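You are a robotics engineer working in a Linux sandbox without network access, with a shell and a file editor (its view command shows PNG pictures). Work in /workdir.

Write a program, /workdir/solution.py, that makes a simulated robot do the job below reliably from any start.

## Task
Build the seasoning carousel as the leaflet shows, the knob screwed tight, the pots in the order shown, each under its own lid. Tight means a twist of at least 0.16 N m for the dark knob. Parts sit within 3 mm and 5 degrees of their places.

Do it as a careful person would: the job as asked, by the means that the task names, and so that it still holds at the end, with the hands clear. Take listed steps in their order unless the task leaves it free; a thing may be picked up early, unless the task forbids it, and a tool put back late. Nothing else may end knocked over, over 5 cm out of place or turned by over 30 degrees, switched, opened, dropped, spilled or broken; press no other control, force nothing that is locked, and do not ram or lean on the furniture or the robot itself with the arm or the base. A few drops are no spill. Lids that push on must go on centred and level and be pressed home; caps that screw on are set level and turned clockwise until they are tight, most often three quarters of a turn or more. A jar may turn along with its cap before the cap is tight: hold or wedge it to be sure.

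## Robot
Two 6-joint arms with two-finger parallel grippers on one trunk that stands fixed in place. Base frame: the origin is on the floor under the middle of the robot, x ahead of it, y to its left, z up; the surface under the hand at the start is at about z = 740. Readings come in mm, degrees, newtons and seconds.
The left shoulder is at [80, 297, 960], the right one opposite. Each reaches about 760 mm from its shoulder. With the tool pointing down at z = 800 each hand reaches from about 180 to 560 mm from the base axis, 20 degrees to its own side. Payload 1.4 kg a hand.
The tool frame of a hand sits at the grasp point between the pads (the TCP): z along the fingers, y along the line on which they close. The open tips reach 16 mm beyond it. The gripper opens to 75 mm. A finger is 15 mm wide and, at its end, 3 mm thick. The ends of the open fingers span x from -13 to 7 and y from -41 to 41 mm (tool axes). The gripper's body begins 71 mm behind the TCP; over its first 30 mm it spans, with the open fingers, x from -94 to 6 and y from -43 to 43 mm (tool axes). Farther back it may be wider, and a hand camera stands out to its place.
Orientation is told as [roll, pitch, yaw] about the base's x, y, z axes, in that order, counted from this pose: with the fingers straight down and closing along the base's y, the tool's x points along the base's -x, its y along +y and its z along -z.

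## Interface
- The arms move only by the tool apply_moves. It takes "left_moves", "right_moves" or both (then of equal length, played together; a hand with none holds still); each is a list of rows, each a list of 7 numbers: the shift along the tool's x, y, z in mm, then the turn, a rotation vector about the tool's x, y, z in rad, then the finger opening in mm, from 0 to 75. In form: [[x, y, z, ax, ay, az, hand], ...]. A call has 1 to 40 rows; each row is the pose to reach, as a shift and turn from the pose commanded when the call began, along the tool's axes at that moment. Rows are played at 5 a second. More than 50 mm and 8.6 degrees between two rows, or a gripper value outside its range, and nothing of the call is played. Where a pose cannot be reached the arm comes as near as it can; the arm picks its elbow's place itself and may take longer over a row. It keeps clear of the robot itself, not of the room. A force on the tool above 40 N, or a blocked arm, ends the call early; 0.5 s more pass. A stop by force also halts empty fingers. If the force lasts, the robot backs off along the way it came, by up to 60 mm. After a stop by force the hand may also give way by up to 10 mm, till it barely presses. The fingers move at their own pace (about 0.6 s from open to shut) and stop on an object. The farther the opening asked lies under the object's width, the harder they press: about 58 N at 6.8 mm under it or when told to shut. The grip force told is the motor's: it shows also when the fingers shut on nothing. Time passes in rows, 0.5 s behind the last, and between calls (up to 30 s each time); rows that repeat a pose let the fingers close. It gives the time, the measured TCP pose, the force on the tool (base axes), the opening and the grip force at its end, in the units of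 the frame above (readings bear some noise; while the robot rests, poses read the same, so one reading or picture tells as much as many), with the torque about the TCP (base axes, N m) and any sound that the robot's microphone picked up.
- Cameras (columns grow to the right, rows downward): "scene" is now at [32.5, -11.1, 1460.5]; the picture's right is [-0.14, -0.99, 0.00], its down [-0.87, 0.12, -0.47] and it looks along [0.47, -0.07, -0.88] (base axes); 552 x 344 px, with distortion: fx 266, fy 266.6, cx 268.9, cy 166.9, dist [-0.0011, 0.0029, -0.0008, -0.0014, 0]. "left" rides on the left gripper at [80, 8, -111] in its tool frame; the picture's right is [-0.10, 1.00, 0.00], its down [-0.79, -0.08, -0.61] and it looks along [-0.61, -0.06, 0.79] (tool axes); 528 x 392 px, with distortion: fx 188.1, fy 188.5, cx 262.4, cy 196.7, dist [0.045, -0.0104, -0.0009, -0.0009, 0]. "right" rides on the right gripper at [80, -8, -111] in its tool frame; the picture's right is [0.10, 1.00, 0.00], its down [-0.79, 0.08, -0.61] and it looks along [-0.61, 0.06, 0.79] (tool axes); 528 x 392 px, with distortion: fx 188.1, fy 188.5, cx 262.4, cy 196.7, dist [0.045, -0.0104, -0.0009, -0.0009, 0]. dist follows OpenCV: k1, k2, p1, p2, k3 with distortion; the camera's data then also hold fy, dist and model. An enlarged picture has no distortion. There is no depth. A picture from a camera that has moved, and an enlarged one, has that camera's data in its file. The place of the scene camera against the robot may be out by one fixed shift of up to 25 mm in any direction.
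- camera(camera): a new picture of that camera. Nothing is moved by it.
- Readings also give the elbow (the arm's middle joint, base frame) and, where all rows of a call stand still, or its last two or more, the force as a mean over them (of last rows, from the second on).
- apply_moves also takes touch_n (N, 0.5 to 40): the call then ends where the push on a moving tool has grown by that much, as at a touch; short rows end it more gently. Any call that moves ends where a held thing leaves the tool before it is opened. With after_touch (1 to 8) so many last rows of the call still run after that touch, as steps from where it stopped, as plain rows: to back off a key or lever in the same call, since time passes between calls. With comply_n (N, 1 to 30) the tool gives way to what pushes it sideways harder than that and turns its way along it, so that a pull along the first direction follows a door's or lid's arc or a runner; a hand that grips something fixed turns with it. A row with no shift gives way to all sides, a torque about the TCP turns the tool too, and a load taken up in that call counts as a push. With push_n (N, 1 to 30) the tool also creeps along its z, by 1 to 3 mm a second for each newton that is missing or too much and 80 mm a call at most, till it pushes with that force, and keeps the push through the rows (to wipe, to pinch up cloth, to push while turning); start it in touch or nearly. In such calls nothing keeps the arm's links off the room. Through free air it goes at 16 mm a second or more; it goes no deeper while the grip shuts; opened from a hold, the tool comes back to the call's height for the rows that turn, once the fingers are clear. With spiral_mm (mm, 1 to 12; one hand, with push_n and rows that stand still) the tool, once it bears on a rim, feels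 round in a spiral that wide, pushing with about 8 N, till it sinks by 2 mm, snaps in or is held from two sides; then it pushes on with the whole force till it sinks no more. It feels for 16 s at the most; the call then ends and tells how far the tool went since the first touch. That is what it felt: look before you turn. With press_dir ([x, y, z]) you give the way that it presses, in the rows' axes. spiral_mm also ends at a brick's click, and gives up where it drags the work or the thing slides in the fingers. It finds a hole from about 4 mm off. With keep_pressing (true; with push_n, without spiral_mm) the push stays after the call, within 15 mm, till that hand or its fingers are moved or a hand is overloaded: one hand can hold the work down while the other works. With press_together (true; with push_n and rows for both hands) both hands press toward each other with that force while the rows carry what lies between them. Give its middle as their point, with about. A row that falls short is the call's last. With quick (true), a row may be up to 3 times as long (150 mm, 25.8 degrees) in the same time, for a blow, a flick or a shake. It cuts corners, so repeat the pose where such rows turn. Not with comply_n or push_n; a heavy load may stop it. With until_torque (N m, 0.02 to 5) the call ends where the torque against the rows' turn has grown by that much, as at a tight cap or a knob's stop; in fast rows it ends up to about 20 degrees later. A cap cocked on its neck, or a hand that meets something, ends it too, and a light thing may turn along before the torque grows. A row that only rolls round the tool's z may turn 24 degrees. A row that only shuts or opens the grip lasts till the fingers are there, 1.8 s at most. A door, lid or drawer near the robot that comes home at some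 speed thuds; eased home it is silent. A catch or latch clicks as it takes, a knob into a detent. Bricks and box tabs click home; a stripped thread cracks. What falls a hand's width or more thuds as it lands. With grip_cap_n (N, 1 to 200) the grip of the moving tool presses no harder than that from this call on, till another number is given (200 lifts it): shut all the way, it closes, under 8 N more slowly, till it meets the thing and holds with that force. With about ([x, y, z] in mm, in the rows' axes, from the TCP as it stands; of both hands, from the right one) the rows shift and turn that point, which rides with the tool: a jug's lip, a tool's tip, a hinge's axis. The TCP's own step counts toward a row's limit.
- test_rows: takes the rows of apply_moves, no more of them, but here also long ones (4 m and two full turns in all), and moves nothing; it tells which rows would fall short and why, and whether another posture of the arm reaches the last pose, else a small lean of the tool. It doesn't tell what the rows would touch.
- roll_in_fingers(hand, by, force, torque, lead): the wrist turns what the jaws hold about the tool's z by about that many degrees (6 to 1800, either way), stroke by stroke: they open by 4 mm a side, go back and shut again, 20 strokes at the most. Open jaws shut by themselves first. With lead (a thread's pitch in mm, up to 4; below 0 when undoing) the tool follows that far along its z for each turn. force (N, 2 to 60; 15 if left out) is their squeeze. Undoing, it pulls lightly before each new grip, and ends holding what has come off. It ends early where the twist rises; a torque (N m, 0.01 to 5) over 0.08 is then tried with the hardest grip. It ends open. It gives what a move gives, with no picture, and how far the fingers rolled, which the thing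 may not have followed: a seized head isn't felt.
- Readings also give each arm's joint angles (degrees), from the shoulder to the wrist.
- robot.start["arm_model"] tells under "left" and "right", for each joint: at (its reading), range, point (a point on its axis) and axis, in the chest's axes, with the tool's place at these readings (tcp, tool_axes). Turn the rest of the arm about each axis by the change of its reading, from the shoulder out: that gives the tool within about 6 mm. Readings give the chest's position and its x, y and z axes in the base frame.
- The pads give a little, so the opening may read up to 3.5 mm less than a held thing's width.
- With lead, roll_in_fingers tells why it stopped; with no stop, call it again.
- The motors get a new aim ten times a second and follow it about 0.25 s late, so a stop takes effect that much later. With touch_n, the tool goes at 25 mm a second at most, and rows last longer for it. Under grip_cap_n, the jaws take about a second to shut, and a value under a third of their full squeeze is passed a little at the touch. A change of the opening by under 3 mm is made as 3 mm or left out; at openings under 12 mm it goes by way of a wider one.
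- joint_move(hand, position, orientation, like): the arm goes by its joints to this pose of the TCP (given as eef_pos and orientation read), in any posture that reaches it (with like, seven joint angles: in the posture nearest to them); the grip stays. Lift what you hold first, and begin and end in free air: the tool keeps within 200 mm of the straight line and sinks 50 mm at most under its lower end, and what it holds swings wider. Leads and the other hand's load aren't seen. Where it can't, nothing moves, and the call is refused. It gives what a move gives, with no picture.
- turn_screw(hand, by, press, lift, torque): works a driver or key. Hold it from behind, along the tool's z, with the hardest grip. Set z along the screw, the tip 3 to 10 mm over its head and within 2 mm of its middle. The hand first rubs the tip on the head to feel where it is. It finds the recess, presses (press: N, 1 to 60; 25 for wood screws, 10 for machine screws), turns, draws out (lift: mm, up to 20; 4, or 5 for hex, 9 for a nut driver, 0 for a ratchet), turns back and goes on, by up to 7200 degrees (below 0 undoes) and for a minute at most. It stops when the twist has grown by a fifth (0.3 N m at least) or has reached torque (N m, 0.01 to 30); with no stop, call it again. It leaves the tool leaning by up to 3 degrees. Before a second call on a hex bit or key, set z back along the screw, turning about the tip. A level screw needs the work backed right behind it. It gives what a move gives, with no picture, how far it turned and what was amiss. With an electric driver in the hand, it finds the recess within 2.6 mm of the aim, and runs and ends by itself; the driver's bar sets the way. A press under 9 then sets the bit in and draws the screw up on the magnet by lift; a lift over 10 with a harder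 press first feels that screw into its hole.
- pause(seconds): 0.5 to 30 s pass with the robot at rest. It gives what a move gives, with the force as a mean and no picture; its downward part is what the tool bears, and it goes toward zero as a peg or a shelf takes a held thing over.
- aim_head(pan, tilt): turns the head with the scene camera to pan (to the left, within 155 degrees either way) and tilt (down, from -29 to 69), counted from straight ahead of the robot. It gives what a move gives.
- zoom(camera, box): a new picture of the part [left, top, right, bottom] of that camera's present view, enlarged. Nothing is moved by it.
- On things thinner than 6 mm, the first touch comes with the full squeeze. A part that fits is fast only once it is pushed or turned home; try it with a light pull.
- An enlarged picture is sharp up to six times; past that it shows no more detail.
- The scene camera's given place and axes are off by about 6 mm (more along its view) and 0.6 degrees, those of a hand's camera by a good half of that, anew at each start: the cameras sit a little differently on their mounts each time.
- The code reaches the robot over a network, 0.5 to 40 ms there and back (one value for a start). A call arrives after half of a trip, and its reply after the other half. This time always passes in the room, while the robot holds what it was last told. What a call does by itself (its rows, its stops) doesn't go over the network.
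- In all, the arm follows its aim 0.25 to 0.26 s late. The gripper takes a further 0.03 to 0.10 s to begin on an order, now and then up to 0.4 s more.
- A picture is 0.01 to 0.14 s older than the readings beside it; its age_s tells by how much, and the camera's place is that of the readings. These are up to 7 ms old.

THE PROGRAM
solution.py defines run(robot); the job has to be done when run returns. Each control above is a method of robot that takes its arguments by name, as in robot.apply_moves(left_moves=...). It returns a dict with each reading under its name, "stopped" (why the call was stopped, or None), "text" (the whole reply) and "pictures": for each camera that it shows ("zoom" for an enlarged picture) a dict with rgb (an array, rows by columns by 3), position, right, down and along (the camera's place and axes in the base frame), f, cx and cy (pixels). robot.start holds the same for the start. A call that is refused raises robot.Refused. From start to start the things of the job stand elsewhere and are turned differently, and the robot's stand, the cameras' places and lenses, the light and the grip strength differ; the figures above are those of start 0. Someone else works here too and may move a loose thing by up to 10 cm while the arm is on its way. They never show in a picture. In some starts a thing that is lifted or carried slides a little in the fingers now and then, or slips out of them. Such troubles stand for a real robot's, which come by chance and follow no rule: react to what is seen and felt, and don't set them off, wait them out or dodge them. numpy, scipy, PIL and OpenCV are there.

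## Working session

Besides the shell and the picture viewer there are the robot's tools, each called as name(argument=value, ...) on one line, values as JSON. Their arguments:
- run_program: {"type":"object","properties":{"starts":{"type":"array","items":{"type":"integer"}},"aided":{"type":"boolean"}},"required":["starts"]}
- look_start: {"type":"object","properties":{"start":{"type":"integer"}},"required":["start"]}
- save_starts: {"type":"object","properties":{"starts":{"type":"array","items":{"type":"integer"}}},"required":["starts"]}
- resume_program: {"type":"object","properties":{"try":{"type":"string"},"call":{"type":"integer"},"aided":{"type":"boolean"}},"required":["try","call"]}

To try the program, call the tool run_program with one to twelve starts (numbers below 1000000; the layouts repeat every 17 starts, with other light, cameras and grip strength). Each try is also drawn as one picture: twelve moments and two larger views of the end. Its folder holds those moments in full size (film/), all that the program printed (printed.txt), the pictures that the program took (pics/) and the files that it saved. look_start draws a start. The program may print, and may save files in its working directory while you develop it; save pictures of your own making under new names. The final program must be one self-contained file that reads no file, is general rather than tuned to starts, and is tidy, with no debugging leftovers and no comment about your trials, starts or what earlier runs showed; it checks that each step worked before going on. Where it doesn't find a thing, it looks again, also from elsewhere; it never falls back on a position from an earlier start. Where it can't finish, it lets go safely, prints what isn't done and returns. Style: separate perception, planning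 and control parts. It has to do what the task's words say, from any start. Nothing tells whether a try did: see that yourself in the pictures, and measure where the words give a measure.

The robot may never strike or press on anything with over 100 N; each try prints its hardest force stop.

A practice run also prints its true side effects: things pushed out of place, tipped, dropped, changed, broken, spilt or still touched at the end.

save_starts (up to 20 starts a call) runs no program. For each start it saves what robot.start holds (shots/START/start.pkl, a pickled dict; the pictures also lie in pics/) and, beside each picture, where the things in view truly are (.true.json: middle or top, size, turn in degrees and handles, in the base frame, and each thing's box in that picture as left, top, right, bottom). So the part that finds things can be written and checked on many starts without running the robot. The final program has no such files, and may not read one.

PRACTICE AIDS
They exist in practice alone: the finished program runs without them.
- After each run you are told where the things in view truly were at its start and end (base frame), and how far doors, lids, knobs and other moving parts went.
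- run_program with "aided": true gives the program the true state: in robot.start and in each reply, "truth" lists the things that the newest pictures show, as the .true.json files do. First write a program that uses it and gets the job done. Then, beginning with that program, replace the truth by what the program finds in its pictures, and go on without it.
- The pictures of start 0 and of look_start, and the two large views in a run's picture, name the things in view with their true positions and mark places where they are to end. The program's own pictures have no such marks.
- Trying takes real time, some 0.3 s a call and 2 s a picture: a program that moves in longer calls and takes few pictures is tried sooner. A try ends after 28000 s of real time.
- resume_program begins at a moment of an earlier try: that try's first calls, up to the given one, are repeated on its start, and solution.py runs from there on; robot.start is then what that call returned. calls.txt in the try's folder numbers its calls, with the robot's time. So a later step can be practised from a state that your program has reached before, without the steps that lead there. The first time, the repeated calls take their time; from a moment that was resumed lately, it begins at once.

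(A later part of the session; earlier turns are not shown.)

```bash
cd /workdir; cat src/c_find.py
```

```text
def stitch(tiles):
    """One picture from enlarged pictures of a camera that hasn't moved."""
    focal = tiles[0]["f"]
    spans = np.array([[(-t["cx"], -t["cy"]), (t["rgb"].shape[1] - t["cx"], t["rgb"].shape[0] - t["cy"])]
                      for t in tiles]) * np.array([focal / t["f"] for t in tiles])[:, None, None]
    corner = np.floor(spans[:, 0].min(axis=0))
    size = tuple((spans[:, 1].max(axis=0) - corner).astype(int))
    total, weight = np.zeros(size[::-1] + (3,), np.float32), np.zeros(size[::-1], np.float32)
    for tile in tiles:
        scale = focal / tile["f"]
        warp = np.array([[scale, 0, -corner[0] - scale * tile["cx"]], [0, scale, -corner[1] - scale * tile["cy"]]])
        rows, columns = (np.minimum(np.arange(n), np.arange(n)[::-1]) + 0.5 for n in tile["rgb"].shape[:2])
        share = cv2.warpAffine(np.outer(rows, columns).astype(np.float32), warp, size)
        total += share[..., None] * cv2.warpAffine(tile["rgb"].astype(np.float32), warp, size, flags=cv2.INTER_CUBIC,
                                                   borderMode=cv2.BORDER_REPLICATE)
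        weight += share
    return {"rgb": np.clip(total / np.maximum(weight, 1e-6)[..., None], 0, 255), "f": focal, "cx": -corner[0],
            "cy": -corner[1], "blank": weight <= 0}


class Finder:
    """Looks for parts in a view, among the edges that the known things don't explain."""

    AREA = ((170, 835), (-720, 720))

    def __init__(self, view, known):
        self.view, self.palette, self.known = view, Palette(view), []
        self.field = view.edge_field().copy()
        for body in known:
            self.explain(body)

    def explain(self, body):
        self.known.append(body)
        points, _ = visible_outline(self.view, body, self.known, 1.0)
        if body.shape.radius < 30 and len(points):
            hull = cv2.convexHull(self.view.pixels(points).astype(np.int32))
            cv2.fillConvexPoly(self.field, hull, (0, 0))
        for column, row in np.round(self.view.pixels(points)).astype(int).tolist():
            cv2.circle(self.field, (column, row), 3, (0, 0), -1)

    def rest_height(self, spots, shape):
        """The height at which a small part would lie at these spots of the table."""
        height = np.full(len(spots), TABLE)
        for body in self.known if shape.radius < 30 else ():
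            if body.shape.radius > 30:
                local = apply(inverse(body.pose), spots)
                height = np.maximum(height, body.position[2] + body.shape.top(local, 0.3 * shape.radius))
        return height

    def proposals(self, shape, postures, count):
        """The likeliest poses for a shape that lies in one of some postures, best first."""
        view, eye = self.view, self.view.camera.position
        step, cell = (1.5, 36.0) if shape.radius < 30 else (4.5, 72.0)
        field = self.field if shape.radius < 30 else cv2.GaussianBlur(self.field, (0, 0), 3) * 2
        spots = np.stack(np.meshgrid(*(np.arange(*span, step) for span in self.AREA), [TABLE]), -1).reshape(-1, 3)
        size = int(2.2 * shape.radius / view.mm_per_pixel(spots.mean(axis=0))) | 1
        busy = cv2.blur(np.linalg.norm(self.field, axis=2), (size, size))
        pixels = view.pixels(spots + UP * (shape.height / 2 + 5))
        spots, pixels = spots[view.shows(pixels)], pixels[view.shows(pixels)].astype(int)
        spots = spots[busy[pixels[:, 1], pixels[:, 0]] > 3.0 / size]
        spots[:, 2] = self.rest_height(spots, shape)
        cells = np.floor(spots[:, :2] / cell) @ (1, 1000)
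        found = []
        for members in (spots[cells == label] for label in np.unique(cells)):
            middle = members.mean(axis=0)
            anchors = view.pixels(members + UP * shape.height / 2) - view.pixels(middle + UP * shape.height / 2)
            for posture in postures:
                place = shifted(posture, middle)
                points, directions = shape.outline(apply(inverse(place), eye), max(shape.radius / 5, 3.0))
                pixels = view.pixels(apply(place, points))
                tx, ty = unit(view.pixels(apply(place, points + 0.1 * directions)) - pixels).T
                seen = view.sample(field, anchors[:, None] + pixels)
                scores = np.maximum(seen[..., 0] * (ty * ty - tx * tx) - seen[..., 1] * 2 * tx * ty, -0.1).mean(axis=1)
                found.append((scores.max(), shifted(posture, members[scores.argmax()])))
        best = []
        for score, place in sorted(found, key=lambda entry: -entry[0]):
            if len(best) < count and all(np.linalg.norm(place[:2, 3] - other[:2, 3]) > shape.radius
                                         for _, other in best):
                best.append((score, place))
        return best

    def find(self, wanted, postures):
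        """Places as many as can be found of some parts of one kind, and returns these."""
        kind, shape = wanted[0].kind, wanted[0].shape
        candidates = []
        for score, place in self.proposals(shape, postures, len(wanted) + (10 if shape.radius < 30 else 0)):
            trial = Body(place, kind=kind)
            if shape.radius < 30:
                if shape.sphere and centre_on_glint(self.view, trial) < GLINT:
                    continue
                fit = Fit([self.view], [trial], {trial: resting_spread(place, 1.5)}, self.known, reaches=(3, 2, 2))
                look = self.palette.look(trial, self.known)
                if fit.agreement() < 0.55 or score < 0.3 or not (look and look.suits(kind)):
                    continue
                score, trial.colour = score + fit.agreement(), look.colour
            elif score < 0.5:
                continue
            candidates.append((score, trial))
        found = []
        for _, trial in sorted(candidates, key=lambda entry: -entry[0]):
            for body in wanted:
                if body not in found and body.colour in (None, trial.colour):
                    body.parent, body.local = None, trial.local
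                    found.append(body)
                    self.explain(body)
                    break
        return found


GLINT = 1.22  # a steel ball's glint outshines the ball by more than this


def centre_on_glint(view, ball):
    """Slides a ball under the glint of the light overhead; tells how much that outshines the ball round it."""
    middle = apply(ball.pose, UP * ball.shape.sphere)
    glint = middle + ball.shape.sphere * unit(UP + unit(view.camera.position - middle))
    steps = np.arange(-7, 7.1, 0.5)
    shifts = np.stack(np.meshgrid(steps, steps, [0.0]), -1)[:, :, 0]
    spots = glint + shifts[:, :, None] + np.vstack([(0, 0), ring(4.5, 16)]) @ view.camera.pose[:3, :2].T
    brightness = view.sample(view.image, view.pixels(spots)).sum(axis=-1) + 10
    shine = cv2.GaussianBlur(brightness[..., 0], (0, 0), 2) / np.percentile(brightness[..., 1:], 70, axis=-1)
    shine = cv2.GaussianBlur(shine, (0, 0), 2)
    ball.local = shifted(ball.local, shifts.reshape(-1, 3)[shine.argmax()])
    return shine.max()


def resting_spread(place, sideways, turn=0.05, height=0.0):
    """The covariance, along its own axes, of a thing that can only slide and turn on what it lies on."""
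    own = np.kron(np.eye(2), place[:3, :3].T)
    return own @ np.diag(np.square([sideways, sideways, height, 0, 0, turn])) @ own.T


HUES = {"red": 5.0, "yellow": 47.0, "green": 137.0, "blue": 218.0}


class Look:
    """The colours within a part's outline: hue in degrees, saturation, and brightness against the table."""

    def __init__(self, pixels):
        hue, saturation, brightness = pixels.T
        saturation = saturation * (brightness > 0.12)
        strongest = hue[np.argsort(-saturation)[:len(hue) // 8 + 1]]
        mean = np.angle(np.exp(1j * strongest * DEG).mean()) / DEG
        self.colour = min(HUES, key=lambda name: abs(wrap(HUES[name] - mean, 360)))
        self.coloured = (saturation > 0.4).mean()
        self.brightness = np.median(brightness)

    def suits(self, kind):
        return {"pot": self.brightness > 0.35 and self.coloured > 0.02,
                "lid": self.brightness > 0.35 and self.coloured > 0.5,
                "bush": self.brightness > 0.3 and self.coloured > 0.4 and self.colour == "yellow",
                "knob": self.brightness < 0.55,
                "ball": self.coloured < 0.45}[kind]


class Palette:
    """A view's colours, with the light's cast taken out by way of the table's known tint."""

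    def __init__(self, view):
        self.view = view
        spots = np.stack(np.meshgrid(np.arange(250, 800, 15), np.arange(-450, 450, 15), [TABLE]), -1)
        pixels = view.pixels(spots.reshape(-1, 3))
        table = np.median(view.sample(view.image, pixels[view.shows(pixels)]), axis=0)
        balanced = (view.image + 3) / (table + 3) * np.array([0.86, 1.0, 0.86], np.float32)
        self.hsv = cv2.cvtColor(balanced, cv2.COLOR_RGB2HSV)

    def look(self, body, others):
        points, _ = visible_outline(self.view, body, others, 2.0)
        inside = np.zeros(self.hsv.shape[:2], np.uint8)
        if len(points) > 2:
            cv2.fillConvexPoly(inside, cv2.convexHull(np.round(self.view.pixels(points)).astype(np.int32)), 1)
        inside = cv2.erode(inside, np.ones((3, 3), np.uint8)) > 0
        return Look(self.hsv[inside]) if inside.any() else None

    def blobs(self, colour, rows):
        """Middles and radii of the patches of one colour in the picture's top rows."""
        hue, saturation, brightness = np.moveaxis(self.hsv[:rows], -1, 0)
        mask = (np.abs(wrap(hue - HUES[colour], 360)) < (20 if colour == "red" else 35)) \
            & (saturation > 0.35) & (brightness > 0.12)
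        mask = cv2.morphologyEx(mask.astype(np.uint8), cv2.MORPH_CLOSE, np.ones((3, 3), np.uint8))
        _, _, stats, middles = cv2.connectedComponentsWithStats(mask)
        return [(complex(x, -y), np.sqrt(area / np.pi)) for (x, y), area in zip(middles[1:], stats[1:, 4]) if area > 40]


def read_leaflet(view):
    """The direction from the spindle to each colour's pot, as the leaflet's view from above shows it.

    There the red, green and blue pots are three corners of a square; yellow takes the fourth.
    """
    palette, names = Palette(view), ("red", "green", "blue")
    rows = int(view.pixels(np.array([850.0, 0.0, TABLE]))[1])
    best, order = 0.2, None
    for trio in itertools.product(*(palette.blobs(name, rows) for name in names)):
        spots, radii = (np.array(column) for column in zip(*trio))
        for corner in range(3):
            a, b = spots[corner - 1] - spots[corner], spots[corner - 2] - spots[corner]
            misfit = min(abs(a - 1j * b), abs(a + 1j * b)) / (abs(a) + 1) + np.abs(radii / (abs(a) + 1) - 0.26).max()
            if misfit < best:
                rays = np.append(spots, spots[corner] + a + b) - (spots[corner] + (a + b) / 2)
                best, order = misfit, dict(zip(names + ("yellow",), np.angle(rays) - np.pi / 2))
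    return order


SEAT_HEIGHTS = {"bush": 12.0, "cage": 17.0, "ball": -5.0, "platter": 32.0, "knob": 66.8, "pot": 6.0, "lid": 35.6}
THREAD = 7.7  # how far over its seat the knob rests before it is screwed down


def seat_on(parent, kind, spot=(0.0, 0.0)):
    return Body(upright((*spot, SEAT_HEIGHTS[kind] + THREAD * (kind == "knob"))), parent, kind=kind)


class World:
    """What is known of the things on the table, in a frame whose floor is the table's top.

    Its ground is the outline of all the places where things were seen to lie.
    """

    def __init__(self):
        def part(kind, name=None, colour=None):
            return Body(None, name=name or kind, kind=kind, colour=colour)
        self.platter, self.base, self.cage, self.tray = map(part, ("platter", "base", "cage", "tray"))
        self.pots = {colour: part("pot", f"{colour} pot", colour) for colour in HUES}
        self.lids = {colour: part("lid", f"{colour} lid", colour) for colour in HUES}
        self.bush, self.knob = part("bush"), part("knob")
        self.balls = [part("ball", f"ball {k + 1}") for k in range(len(HOLES))]
        self.all = [self.platter, self.base, self.cage, self.tray, *self.pots.values(), *self.lids.values(),
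                    self.bush, self.knob, *self.balls]
        self.clear()

    def clear(self):
        self.ground = np.zeros((0, 1, 2), np.float32)
        for body in self.all:
            body.parent = body.local = None

    @property
    def things(self):
        return [body for body in self.all if body.local is not None]

    @property
    def missing(self):
        return [body for body in self.all if body.local is None]

    @property
    def loose(self):
        return [body for body in self.things if body.parent is None and body is not self.base]

    def stack(self, body):
        """A body and all that rides on it."""
        return [other for other in self.things if body in other.lineage()]

    def forget(self, body):
        for other in self.stack(body):
            other.parent = other.local = None

    def free_play(self, body):
        """The spread of the cage or the platter that a body is or rides on: these spin freely on the bush."""
        return {other: [0, 0, 0, 0, 0, 2 * DEG] for other in body.lineage()
                if other.parent is self.base and other.kind in ("cage", "platter")}

    def settle(self, view, camera_spread, sideways, reaches):
        """Sets a camera and the things that can move right by a view."""
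        loose = {body: resting_spread(body.pose, sideways, 0.08) for body in self.things if body.parent is None}
        for body in (self.cage, self.platter):
            loose.update(self.free_play(body))
        return Fit([view], self.things, {view.camera: camera_spread, **loose}, reaches=reaches)

    def find_missing(self, view, camera_spread, sideways=1.0):
        finder = Finder(view, self.things)
        for kind, group in itertools.groupby(self.missing, key=lambda body: body.kind):
            shape = SHAPES[kind]
            yaws = np.arange(0, shape.period, 7.5 * DEG) if shape.period else [0.0]
            if finder.find(list(group), [upright((0, 0, 0), yaw) for yaw in yaws]) and shape.radius > 30:
                self.settle(view, camera_spread, sideways, (9, 6, 4, 3, 2))
                finder = Finder(view, self.things)
        self.settle(view, camera_spread, sideways, (3, 2, 2))
        places = np.array([body.position[None, :2] for body in self.things], np.float32).reshape(-1, 1, 2)
        self.ground = cv2.convexHull(np.vstack([self.ground, places])) if len(places) else self.ground

    def count_balls(self, view):
        """Takes those of the cage's holes as filled that show a ball's glint."""
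        spare = [ball for ball in self.balls if ball.parent is self.cage or ball.local is None]
        for ball in spare:
            self.forget(ball)
        for hole in HOLES:
            note("hole %.2f" % centre_on_glint(view, seat_on(self.cage, "ball", hole)), level=2)  # dbg
            if spare and centre_on_glint(view, seat_on(self.cage, "ball", hole)) > GLINT:
                ball = spare.pop(0)
                ball.parent, ball.local = self.cage, seat_on(self.cage, "ball", hole).local

    def track_base(self, view):
        """Finds how far the base has slid, and the cage and the platter have spun on it."""
        for attempt in range(2):
            for body in (self.cage, self.platter):
                if body.parent is self.base:
                    search_spin([view], body, self.things)
            fit = Fit([view], self.stack(self.base), {self.base: resting_spread(self.base.pose, 1.5)}, self.things, (3, 2))
            note("base %.2f" % fit.agreement(), self.base.position, level=2)  # dbg
            if attempt or fit.agreement() > 0.7:
                return
            search_shift([view], self.base, self.things)

    def verify(self, view, camera_spread, seated):
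        """Forgets the loose things, and those of some seated ones, that a view of the whole table doesn't bear out."""
        self.track_base(view)
        fit, palette = self.settle(view, camera_spread, 1.0, (12, 8, 5, 3, 2)), Palette(view)
        gone = [body for body in self.loose if fit.samples.get(body, 0) >= 10 and fit.agreement(body) < 0.45]
        note("loose", *["%s %.2f" % (body.name, fit.agreement(body)) for body in self.loose if fit.agreement(body) < 0.65])  # dbg
        for body in seated:
            if body.parent and body.kind != "ball":
                fit = Fit([view], [body], {body: [0.7, 0.7, 0.7, DEG, DEG, DEG]}, self.things, (3, 2, 2))
                fit.undo()
                look = body.shape.radius < 30 and palette.look(body, self.things)
                note("verify", body.name, fit.samples.get(body), "%.2f" % fit.agreement(), look and "%s %s %.2f %.2f" % (look.suits(body.kind), look.colour, look.coloured, look.brightness))  # dbg
                if fit.agreement() < 0.45 or look and not look.suits(body.kind):
                    gone.append(body)
        for body in gone:
            self.forget(body)
        if self.cage.parent is self.base and self.platter.parent is not self.base:
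            self.count_balls(view)
```

```bash
cd /workdir; cat src/d_model.py
```

```text
class ArmModel:
    """Where a hand truly is for given joint readings, learnt from what its camera sees.

    A Kalman filter over the joints' offsets, gains and sag under weight, the place of the
    arm's foot, a fixed error of the tool, and a last bit that holds near one posture only.
    """

    OFFSET, GAIN, SAG, FOOT, TOOL, NEAR = (slice(k, k + 6) for k in range(0, 36, 6))
    SPREAD = np.r_[[3 * DEG] * 6, [0.01] * 6, np.array([0, 0.2, 0.2, 0.5, 0.5, 0.5]) * DEG,
                   [12.0] * 3, [1 * DEG] * 3, [1.0] * 3, [0.4 * DEG] * 3, [0.8] * 3, [0.12 * DEG] * 3]
    MIDDLE = np.radians([15, 30, 85, 45, 90, 0])
    YAW_PLAY = 0.15 * DEG

    def __init__(self, kinematics):
        self.kinematics = kinematics
        self.state, self.covariance = np.zeros(36), np.diag(self.SPREAD ** 2)
        self.last, self.load, self.looks = self.MIDDLE, 0.0, 0

    def torques(self, joints, own=1.0):
        """The weight's torque about each joint in N m, from the load and rough masses of the arm's own links."""
        points, axes = self.kinematics.skeleton(joints)
        tool = self.kinematics.forward(joints)
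        shoulder, elbow, pitch, swing = (points[..., k, :] for k in (1, 2, 3, 4))
        torques = np.zeros(joints.shape)
        for centre, mass, joint in (((shoulder + elbow) / 2, 1.4 * own, 1), ((elbow + pitch) / 2, own, 2),
                                    (pitch, 0.45 * own, 2), (swing, 0.4 * own, 3),
                                    (tool[..., :3, :] @ (-44, 0, -90, 1), 0.7 * own, 5), (tool[..., :3, 3], self.load, 5)):
            about = (axes * np.cross(centre[..., None, :] - points, -UP)).sum(axis=-1)
            torques[..., :joint + 1] += mass * 9.81e-3 * about[..., :joint + 1]
        return torques

    def _bend(self, joints):
        state = self.state
        return state[self.OFFSET] + state[self.GAIN] * (joints - self.MIDDLE) + state[self.SAG] * self.torques(joints)

    def _ends(self):
        hub = pose(self.kinematics.points[0])
        return (nudged(hub, self.state[self.FOOT]) @ inverse(hub),
                nudged(np.eye(4), self.state[self.TOOL] + self.state[self.NEAR]))

    def tool(self, joints):
        foot, tip = self._ends()
        return foot @ self.kinematics.forward(joints + self._bend(joints)) @ tip

    def skeleton(self, joints):
        return apply(self._ends()[0], self.kinematics.skeleton(joints + self._bend(joints))[0])

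    def joints(self, tool):
        """The readings at which the hand truly has a pose, and how far they are from any end of travel."""
        foot, tip = self._ends()
        true = self.kinematics.solve(inverse(foot) @ tool @ inverse(tip))
        joints = true - self._bend(true - self._bend(true - self.state[self.OFFSET]))
        return joints, np.minimum(self.kinematics.slack(joints), self.kinematics.slack(true) + 2 * DEG)

    def _sensitivity(self, joints):
        """How the tool moves, along its own axes, with each of the filter's values."""
        true = joints + self._bend(joints)
        tool = self.kinematics.forward(true)
        own = np.kron(np.eye(2), tool[:3, :3].T)
        by_joint = own @ self.kinematics.jacobian(true)
        by_foot = own @ np.block([[np.eye(3), np.cross(np.eye(3), tool[:3, 3] - self.kinematics.points[0]).T],
                                  [np.zeros((3, 3)), np.eye(3)]])
        return np.hstack([by_joint, by_joint * (joints - self.MIDDLE), by_joint * self.torques(joints), by_foot,
                          np.eye(6), np.eye(6)])

    def _fade(self, joints):
        """The filter after a move from the last look's posture, which leaves less of what held there."""
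        keep = np.ones(36)
        keep[self.NEAR] = 0.9 * np.exp(-np.linalg.norm(joints - self.last) / 0.4)
        covariance = self.covariance * np.outer(keep, keep) + np.diag((1 - keep ** 2) * self.SPREAD ** 2)
        if abs(joints[0] - self.last[0]) > 0.05 * DEG:
            play = self._sensitivity(joints)[:, 0] * self.YAW_PLAY
            covariance[self.NEAR, self.NEAR] += np.outer(play, play)
        return self.state * keep, covariance

    def spread(self, joints):
        """The covariance of the tool's pose at a posture."""
        sensitivity = self._sensitivity(joints)
        return sensitivity @ self._fade(joints)[1] @ sensitivity.T

    def loosen(self):
        """Allows for a hand that is much farther from its expected place than it should be."""
        self.covariance[self.NEAR, self.NEAR] += np.diag(np.square([5.0] * 3 + [1.2 * DEG] * 3))

    def arrive(self, joints):
        self.state, self.covariance = self._fade(joints)
        self.last = joints

    def learn(self, joints, tool, spread):
        """Takes over the tool's pose and its covariance, as fitted with this model's own as the prior."""
        sensitivity = self._sensitivity(joints)
        before = sensitivity @ self.covariance @ sensitivity.T
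        gain = self.covariance @ sensitivity.T @ np.linalg.inv(before)
        for _ in range(3):
            self.state = self.state + gain @ twist_between(self.tool(joints), tool)
        self.covariance = self.covariance - gain @ (before - spread) @ gain.T
        self.looks += 1


def calibrate_mount(view, tool, opening):
    """Sets a hand camera's place against its own fingers; tells whether their edges were found."""
    fingers = [Body(pose((0, side * opening / 2, 0)), tool) for side in (-1, 1)]
    for side, finger in zip((-1, 1), fingers):
        finger.shape = Shape(lines=FINGER_EDGES * [1, side, 1])
    points, directions = (np.vstack(part) for part in zip(*(visible_outline(view, f, []) for f in fingers)))
    eye, across = view.camera.pose, np.arange(-9, 9.1, 0.75)
    shifts = np.array(list(itertools.product(across, across, np.arange(-15, 15.1, 3))))
    motions = np.tile(np.eye(4), (len(shifts), 1, 1))
    motions[:, :3, 3] = -shifts @ eye[:3, :3].T
    before = view.camera.local
    view.camera.local = before @ pose(shifts[edge_scores(view, points, directions, motions).argmax()])
    found = Fit([view], fingers, {view.camera: [4, 4, 6] + [0.2 * DEG] * 3}, []).agreement() > 0.65
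    if not found:
        view.camera.local = before
    return found


def search_turn(view, bodies, span):
    """The turn about the camera, by up to a span, that best lays the bodies' edges on the picture's."""
    points, directions = (np.vstack(part) for part in zip(*(visible_outline(view, body, [], 8.0) for body in bodies)))
    if len(points) < 30:
        return np.eye(4)
    some = np.linspace(0, len(points) - 1, 200).astype(int)
    eye, best = view.camera.pose, np.zeros(3)
    for reach, steps in ((span, np.array([0.8, 0.8, 2.0]) * DEG), (1.2 * DEG, np.array([0.3, 0.3, 0.6]) * DEG)):
        turns = best + np.array(list(itertools.product(*(np.arange(-reach, reach + 1e-6, step) for step in steps))))
        motions = np.array([eye @ pose(axes=rotation(turn)) @ inverse(eye) for turn in turns])
        k = edge_scores(view, points[some], directions[some], motions).argmax()
        best = turns[k]
    return inverse(motions[k])


def search_motions(views, body, things, motions, sizes):
    """Moves a body, with all that it carries, by a motion that fits the pictures clearly better than those of size 1.

    Tells whether there was one.
    """
    riders, totals, count = [other for other in things if body in other.lineage()], 0.0, 0
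    for view in views:
        points, directions = (np.vstack(part) for part in zip(*(visible_outline(view, one, things) for one in riders)))
        if len(points):
            some = slice(None, None, len(points) * len(motions) // 3_000_000 + 1)
            totals, count = totals + len(points) * edge_scores(view, points[some], directions[some], motions), count + len(points)
    scores = totals / max(count, 1) - 0.02 * np.sqrt(sizes)
    better = count > 12 and scores.max() > scores[sizes <= 1].max() + 0.05
    if better:
        note("searched", body.name, "%.2f %.2f" % (scores.max(), scores[sizes <= 1].max()), "%.1f" % sizes[scores.argmax()])  # dbg
        body.local = body.local @ inverse(body.pose) @ motions[scores.argmax()] @ body.pose
    return better


def search_spin(views, body, things):
    """Finds how far the cage or the platter has spun on the bush."""
    turns = np.linspace(-0.5, 0.5, 61) * body.shape.period
    motions = np.array([turned(np.eye(4), UP * turn, body.position) for turn in turns])
    return search_motions(views, body, things, motions, np.abs(turns) / (3 * DEG))


def search_shift(views, body, things):
    """Finds how far a thing was pushed over the table."""
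    steps = np.arange(-130.0, 131.0, 2.0)
    shifts = np.array(list(itertools.product(steps, steps, [0.0])))
    return search_motions(views, body, things, np.array([pose(s) for s in shifts]), np.linalg.norm(shifts, axis=1) / 3)


def search_slide(views, part, things):
    """Finds how far a held part has slid down between the pads."""
    steps = np.arange(-14.0, 15.0)
    shifts = np.array(list(itertools.product(steps, [0.0], steps))) @ part.parent.pose[:3, :3].T
    shifts = shifts[np.linalg.norm(shifts[:, :2], axis=1) < 3 - 0.4 * shifts[:, 2]]
    return search_motions(views, part, things, np.array([pose(s) for s in shifts]), np.linalg.norm(shifts, axis=1) / 2.5)


def fit_with_slide(views, things, loose, held):
    """A fit that also tries whether a held part has slid, and takes that only if more of its edges then agree."""
    def fitted():
        return Fit(views, things, loose, reaches=(12, 9, 6, 4, 3, 2, 2))
    fit = fitted()
    if held not in loose:
        return fit
    places = {body: body.local for body in loose}
    held.local = fit.start[fit.loose.index(held)]
    if search_slide(views, held, things):
        slid = held.local
        fit.undo()
        held.local = slid
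        other = fitted()
        note("slide", "%.0f %.0f of %d" % (fit.support.get(held, 0), other.support.get(held, 0), other.samples.get(held, 0)), twist_between(places[held], held.local)[:3])  # dbg
        if other.support.get(held, 0) > 1.05 * fit.support.get(held, 0) + 4:
            return other
    for body, local in places.items():
        body.local = local
    return fit
```

```bash
cd /workdir; cat src/e_plan.py
```

```text
# =====================================================================================
# Planning: which hand takes a part, how it holds it, and by which way it goes
# =====================================================================================

# width between the pads; height of the fingertips over the part's foot, as a rule and for a hand that leans far out;
# height over its seat at which it enters; how far off its middle may be there; and its mass in kg
Handling = collections.namedtuple("Handling", "width tip high entry tolerance mass")
HANDLING = {
    "bush": Handling(20.0, 33.0, 43.0, 73.0, 1.0, 0.12),
    "cage": Handling(32.0, 9.5, 12.0, 48.0, 0.8, 0.11),
    "ball": Handling(20.0, 2.0, 4.5, 12.0, 1.5, 0.03),
    "platter": Handling(42.0, 12.0, 17.0, 33.0, 0.8, 0.35),
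    "knob": Handling(29.0, 12.0, 21.0, 11.0, 0.8, 0.04),
    "pot": Handling(45.0, 22.0, 31.0, 6.5, 0.9, 0.06),
    "lid": Handling(15.0, 16.3, 18.0, 6.5, 1.0, 0.02),
}
PLATFORM = (182.0, 470.0, 853.0)  # the front, half width and top of the space that the robot's own body takes
FLOOR = TABLE + 34  # a hand on its way stays over small things that may have been moved since they were seen
MIDDLE = np.array([380.0, 0.0, TABLE])  # both hands reach this well
PAD_MIDDLE = np.array([0.0, 0.0, 9.0])
FINGER_ROOM = 9.0
DIP = 9 * DEG  # a lid goes in with its far edge dipped
SHORT = {"lid": 2.5, "knob": 1.8}  # how far short of its seat a part begins to go in: a soft arm gives way outward
AZIMUTHS = np.arange(-180, 180, 10) * DEG
LEANS = np.arange(-12, 70, 3) * DEG
AXES = np.array([[leaning(azimuth, lean) for lean in LEANS] for azimuth in AZIMUTHS])
# A ball may also be taken with the hand rolled, which lifts the camera off the table and reaches farther.
ROLLED = np.hstack([AXES[:, LEANS > 52 * DEG] @ rotation(UP * roll * DEG) for roll in (-36, -28, 28, 36)])

# A hand, the tool's axes with which it picks the part and those with which it sets it down, and where.
Move = collections.namedtuple("Move", "cost arm part pick put seat")


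def grasp_poses(kind, position, axes):
    """Tool poses with given axes (any array of them) that pinch a part standing at a position.

    A hand that leans far out pinches higher and with the ends of its pads, to keep its camera off the table.
    """
    sine, slope, cosine = -axes[..., 2, 0], np.abs(axes[..., 2, 1]), -axes[..., 2, 2]
    handling, far = HANDLING[kind], np.clip((np.arcsin(np.hypot(sine, slope)) - 42 * DEG) / (12 * DEG), 0, 1)
    pinched, along = 8 - 2.5 * far, 1.5 * sine + 1.5 * far
    depth = np.minimum(16 - (pinched - (7 - along) * np.abs(sine) - slope * handling.width / 2) / cosine, 13)
    height = handling.tip + far * (handling.high - handling.tip) + pinched
    tools = np.tile(np.eye(4), axes.shape[:-2] + (1, 1))
    tools[..., :3, :3] = axes
    tools[..., :3, 3] = (position + UP * height[..., None] - axes[..., 0] * along[..., None]
                         - axes[..., 2] * depth[..., None])
    return tools


def opening_for(kind, axes):
    """How wide the jaws open to take a part: less if they slope, as one finger then comes near the table."""
    return round(HANDLING[kind].width + 2 * FINGER_ROOM * (1 - np.abs(axes[..., 2, 1]).max()))


def placing_pose(part, seat, axes):
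    """The tool pose, with axes near the given ones, at which a held part stands level on a seat."""
    tool, shape = pose(axes=axes), part.shape
    if not shape.sphere:
        tool = turned(tool, np.cross((tool @ part.local)[:3, 2], UP), np.zeros(3))
    if part.kind == "platter" and seat.parent:
        tool = turned(tool, UP * wrap(yaw_of(seat.pose) - yaw_of(tool @ part.local), shape.period), np.zeros(3))
    return shifted(tool, seat.position + UP * shape.sphere - apply(tool @ part.local, UP * shape.sphere))


def dips(seat):
    return seat.kind == "lid" and seat.parent is not None


def entering_pose(part, seat, axes):
    """The placing pose as a part begins to go in."""
    tool = placing_pose(part, seat, axes)
    jaws = tool[:3, 1]
    if dips(seat):
        tool = shifted(turned(tool, DIP * jaws, seat.position), 3 * UP)
    return shifted(tool, SHORT.get(seat.kind, 0.0) * np.cross(UP, jaws)) if seat.parent else tool


@functools.lru_cache(maxsize=None)
def hand_cloud(hand, opening, spacing):
    """Points all over the hand, along the tool's axes."""
    pieces = hand_pieces(hand, opening)
    points = np.vstack([np.linspace(a, b, int(np.linalg.norm(a - b) / spacing) + 2)
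                        for piece in pieces for a, b in itertools.combinations(piece, 2)])
    return np.vstack(pieces + [points[np.unique(np.round(points / spacing), axis=0, return_index=True)[1]]])


def clearance(hand, opening, tools, things):
    """For each tool pose, the room round the hand as a share of the room that it should have."""
    cloud = hand_cloud(hand, opening, 9.0)
    wanted = np.clip(5 + 0.07 * (16 - cloud[:, 2]), 5, 12)
    points = cloud @ tools[:, :3, :3].transpose(0, 2, 1) + tools[:, None, :3, 3]
    points[..., 2] += 5 * (cloud[:, 2] > 0)
    which, index = np.nonzero(points[..., 2] < TABLE + 115)
    points = points[which, index]
    room = points[:, 2] - TABLE
    for body in things:
        place, reach = body.pose, max(body.shape.radius, body.shape.height) + 15
        near = np.flatnonzero((np.abs(points[:, 0] - place[0, 3]) < reach) & (np.abs(points[:, 1] - place[1, 3]) < reach))
        if len(near):
            room[near] = np.minimum(room[near], body.shape.distance(apply(inverse(place), points[near])))
    result = np.ones(len(tools))
    np.minimum.at(result, which, room / wanted[index])
    return result


def platform_lift(arm, cloud, joints, margin):
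    """How far the hand must rise, at each of some postures, to keep a margin from the robot's own platform."""
    tools = arm.kinematics.forward(joints)
    x, y, z = np.moveaxis(cloud @ tools[:, :3, :3].transpose(0, 2, 1) + tools[:, None, :3, 3], -1, 0)
    over = (x < PLATFORM[0] + margin) & (np.abs(y) < PLATFORM[1] + margin)
    return np.maximum((PLATFORM[2] + margin - z) * over, 0).max(axis=1, initial=0)


def shortfall(value, wanted):
    return np.maximum(1 - value / wanted, 0) ** 2


def pose_costs(arm, kind, tools, things, rise, care):
    """How awkward each tool pose is, with a straight rise above it; infinite where it can't be had.

    Care weighs the want of precision in an arm that is stretched out.
    """
    joints, slack = arm.model.joints(tools)
    above = tools.copy()
    above[..., 2, 3] += rise
    risen, risen_slack = arm.model.joints(above)
    slack = np.minimum(slack, risen_slack + 3 * DEG)
    able = slack > 3 * DEG
    opening, room = opening_for(kind, tools), np.zeros(able.shape)
    near = able & (tools[..., 0, 3] < PLATFORM[0] + 220)
    cramped = np.zeros(able.shape)
    for margin in (4, 10, 18):
        cramped[near] += platform_lift(arm, hand_cloud(arm.hand, opening, 14.0), joints[near], margin) > 0
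    able &= cramped < 3
    room[able] = clearance(arm.hand, opening, tools[able], things)
    bend = np.minimum(arm.kinematics.bend(joints), arm.kinematics.bend(risen))
    lean = np.arcsin(-tools[..., 2, 0])
    costs = (4 * shortfall(slack, 25 * DEG) + 16 * care * shortfall(bend, 48 * DEG) + 25 * shortfall(bend, 30 * DEG)
             + 12 * shortfall(room, 1) + cramped ** 2
             + ((lean - 15 * DEG) / (45 * DEG)) ** 2 + 0.3 * (joints[..., 5] / (90 * DEG)) ** 2)
    return np.where(able & (room > 0.15), costs, np.inf)


class Planner:
    """Chooses among hands, grasps and stops on the way, for the things as they stand now."""

    RELAY = 3.0

    def __init__(self, arms, world, things=None):
        self.arms, self.world, self.things, self.tables = arms, world, things or world.things, {}
        self.carousel = Body(world.base.pose, kind="carousel")

    def _pick_costs(self, arm, part):
        def costs_of(axes):
            return pose_costs(arm, part.kind, grasp_poses(part.kind, part.position, axes), self.things, 50.0, 0.3)
        costs = costs_of(AXES)
        if part.shape.sphere and costs.min() > self.RELAY:
            return np.hstack([AXES, ROLLED]), np.hstack([costs, costs_of(ROLLED)])
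        return AXES, costs

    def _put_costs(self, arm, part, seat):
        axes, things = AXES, [body for body in self.things if body is not part] + [seat]
        if part.kind == "platter":
            axes = rotation(UP * (yaw_of(seat.pose) - yaw_of(part.pose))) @ axes
        tools = grasp_poses(part.kind, seat.position + UP * release_height(part.kind, seat), axes)
        costs = pose_costs(arm, part.kind, tools, things, 50 + entry_height(seat), 2.5 if seat.parent else 0.3)
        if dips(seat):
            steps = round(DIP / (LEANS[1] - LEANS[0]))
            costs = np.maximum(costs, np.pad(costs, ((0, 0), (steps, 0)), constant_values=np.inf)[:, :-steps])
        return axes, costs

    def _costs(self, arm, part, spot):
        """The tool's axes and their costs, by azimuth and lean, for holding a part where it is or on a seat."""
        if (arm, spot) not in self.tables:
            self.tables[arm, spot] = self._pick_costs(arm, part) if spot is part else self._put_costs(arm, part, spot)
        return self.tables[arm, spot]

    def _direct(self, arm, part, start, seat):
        (pick_axes, pick), (put_axes, put) = self._costs(arm, part, start), self._costs(arm, part, seat)
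        if part.shape.sphere:
            a, b = (np.unravel_index(costs.argmin(), costs.shape) for costs in (pick, put))
            return Move(pick[a] + put[b], arm, part, pick_axes[a], put_axes[b], seat)
        total = pick[:, None] + put[None]
        if part.kind == "platter" and seat.parent and start.parent is None:
            total[np.abs(wrap(AZIMUTHS[:, None] - AZIMUTHS, part.shape.period)) > DEG] = np.inf
        a, b, lean = np.unravel_index(total.argmin(), total.shape)
        return Move(total[a, b, lean], arm, part, pick_axes[a, lean], put_axes[b, lean], seat)

    def _best(self, part, start, seat):
        return min((self._direct(arm, part, start, seat) for arm in self.arms), key=lambda move: move.cost)

    def _ease(self, part, spot=None):
        """The cost of the best grasp of a part, where it is or on another spot."""
        return min(self._costs(arm, part, spot or part)[1].min() for arm in self.arms)

    def free_spots(self, part, near, count):
        """Roomy places for a part where the table is known to be, near a point and apart from one another."""
        spots = np.array([(x, y, TABLE) for x in np.arange(230 + part.shape.radius, 700, 15) for y in range(-600, 601, 15)
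                          if cv2.pointPolygonTest(self.world.ground, (float(x), y), False) > 0])
        room = np.min([np.linalg.norm(spots[:, :2] - body.position[:2], axis=1) - body.shape.radius
                       for body in [*self.things, self.carousel] if body is not part], axis=0) - part.shape.radius
        costs = np.where(room > 15, np.linalg.norm(spots - near, axis=1) + 3 * np.maximum(55 - room, 0), np.inf)
        chosen = []
        while len(chosen) < count and np.isfinite(costs.min()):
            spot = spots[costs.argmin()]
            chosen.append(Body(upright(spot, yaw_of(part.pose)), kind=part.kind))
            costs[np.linalg.norm(spots - spot, axis=1) < 60] = np.inf
        return chosen

    def next_move(self, parts, seats):
        """The best move that brings one of some like parts to one of some seats, or else nearer to it."""
        best = min((self._best(part, part, seat) for part in parts for seat in seats), key=lambda move: move.cost)
        if best.cost > self.RELAY:
            part = min(parts, key=self._ease)
            for spot in self.free_spots(part, MIDDLE, 5):
                first = self._best(part, part, spot)
                cost = first.cost + min(self._best(part, spot, seat).cost for seat in seats) + self.RELAY
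                if cost < best.cost:
                    best = first._replace(cost=cost)
        return best if np.isfinite(best.cost) else None

    def clearing(self, parts):
        """A move that takes one of some parts away from where the finished carousel would shut it in, if need be."""
        for part in parts:
            if np.linalg.norm(part.position - self.carousel.position) < 300:
                later = Planner(self.arms, self.world, [part, self.carousel])
                loss = later._ease(part) - Planner(self.arms, self.world, [part])._ease(part)
                note("loss", part.name, "%.1f" % loss, level=2)  # dbg
                if loss > self.RELAY / 2:
                    moves = [self._best(part, part, spot) for spot in self.free_spots(part, MIDDLE, 8)]
                    move = min(moves, key=lambda move: move.cost + 2 * later._ease(part, move.seat), default=None)
                    if move and move.cost < later._ease(part) + 1:
                        return move
        return None

    def set_aside(self, move):
        """The move that sets a held part down on the table instead, with the grip that the hand has."""
        arm, part, moves = move.arm, move.part, []
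        lean = np.abs(np.sin(LEANS) + move.put[2, 0]).argmin()
        for spot in self.free_spots(part, np.array([450.0, 200.0 * arm.side, TABLE]), 12):
            axes, costs = (table[:, lean] for table in self._costs(arm, part, spot))
            moves.append(move._replace(cost=costs.min(), put=axes[costs.argmin()], seat=spot))
        return min(moves, key=lambda option: option.cost, default=move)

    def stroke(self, part):
        """The best hand for turning a part clockwise where it stands, and the tool's axes along one stroke."""
        options = []
        for arm, count in itertools.product(self.arms, range(4, 15)):
            axes, costs = self._costs(arm, part, part)
            worst = np.max([np.roll(costs, k, axis=0) for k in range(count + 1)], axis=0)
            first, lean = np.unravel_index(worst.argmin(), worst.shape)
            sweep = [rotation(-UP * angle) @ axes[first, lean] for angle in np.arange(10 * count + 1, step=5) * DEG]
            options.append((worst.min() + 15 / count, arm, np.array(sweep)))
        cost, arm, sweep = min(options, key=lambda option: option[0])
        return (arm, sweep) if np.isfinite(cost) else None


def entry_height(seat):
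    """How far over a seat its part first meets the rim or the spindle that guides it."""
    return HANDLING[seat.kind].entry if seat.parent else 0.0


def release_height(kind, seat):
    """How far over its seat a part is let go: the fingers can't follow a ball into the cage."""
    return 11.5 if kind == "ball" and seat.parent is not None and seat.parent.kind == "cage" else 0.0


def route(arm, goal, things, side, over):
    """Tool poses from the hand's present one to a goal: up, across just clear of all things, and down.

    It keeps a margin to their sides and one over their tops, and rises early and sinks late where the reach allows.
    """
    start, hub = arm.tool.pose, arm.kinematics.points[0]
    shares = np.linspace(0, 1, int(np.linalg.norm(goal[:3, 3] - start[:3, 3]) / 12) + 10)
    places = start[:3, 3] + shares[:, None] * (goal[:3, 3] - start[:3, 3])
    rays = places[:, :2] - hub[:2]
    radii, bearings = np.linalg.norm(rays, axis=1), np.arctan2(rays[:, 1], rays[:, 0])
    places[:, :2] = hub[:2] + unit(rays) * np.maximum(radii, np.interp(shares, (0, 1), np.minimum(radii[[0, -1]], 300)))[:, None]
    ends = [upright((0, 0, 0), -bearings[k]) @ pose(axes=end[:3, :3]) for k, end in ((0, start), (-1, goal))]
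    tools = np.array([upright(place, bearing) @ blend(*ends, share) for place, bearing, share in zip(places, bearings, shares)])
    cloud = hand_cloud(arm.hand, 10 * np.ceil(max(arm.opening, arm.grip) / 10), 25.0)
    if arm.held:
        radius = arm.held.shape.radius
        disc = np.vstack([ring(r, int(r / 3) + 6) for r in np.arange(radius, 0, -18)])
        cloud = np.vstack([cloud, apply(arm.held.local, np.c_[disc, np.zeros(len(disc))])])
    points = (cloud @ tools[:, :3, :3].transpose(0, 2, 1) + tools[:, None, :3, 3]).reshape(-1, 3)
    ground = np.full(len(points), FLOOR)
    for body in things:
        if body is not arm.held:
            ground = np.maximum(ground, body.summit(points, side))
    lifts = (ground + over - points[:, 2]).reshape(len(tools), -1).max(axis=1)
    least = places[:, 2] + np.maximum(lifts, platform_lift(arm, cloud, arm.model.joints(tools)[0], 15))
    along = np.r_[0, np.cumsum(np.linalg.norm(np.diff(places[:, :2], axis=0), axis=1) + 1.0)]
    apart = np.abs(along[:, None] - along)
    heights = (least - 1.2 * apart).max(axis=1)
    tools[:, 2, 3] = np.maximum(heights, (places[:, 2] + lifts - 0.15 * apart).max(axis=1))
    heights = np.where(arm.model.joints(tools)[1] > 2 * DEG, tools[:, 2, 3], heights)
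    tools[:, 2, 3] = np.minimum(np.maximum.accumulate(heights), np.maximum.accumulate(heights[::-1])[::-1])
    return np.vstack([straight(start, tools[0]), tools, straight(tools[-1], goal)])


def straight(start, goal):
    count = int(np.linalg.norm(goal[:3, 3] - start[:3, 3]) / 8) + 2
    return np.array([blend(start, goal, share) for share in np.linspace(0, 1, count)])
```

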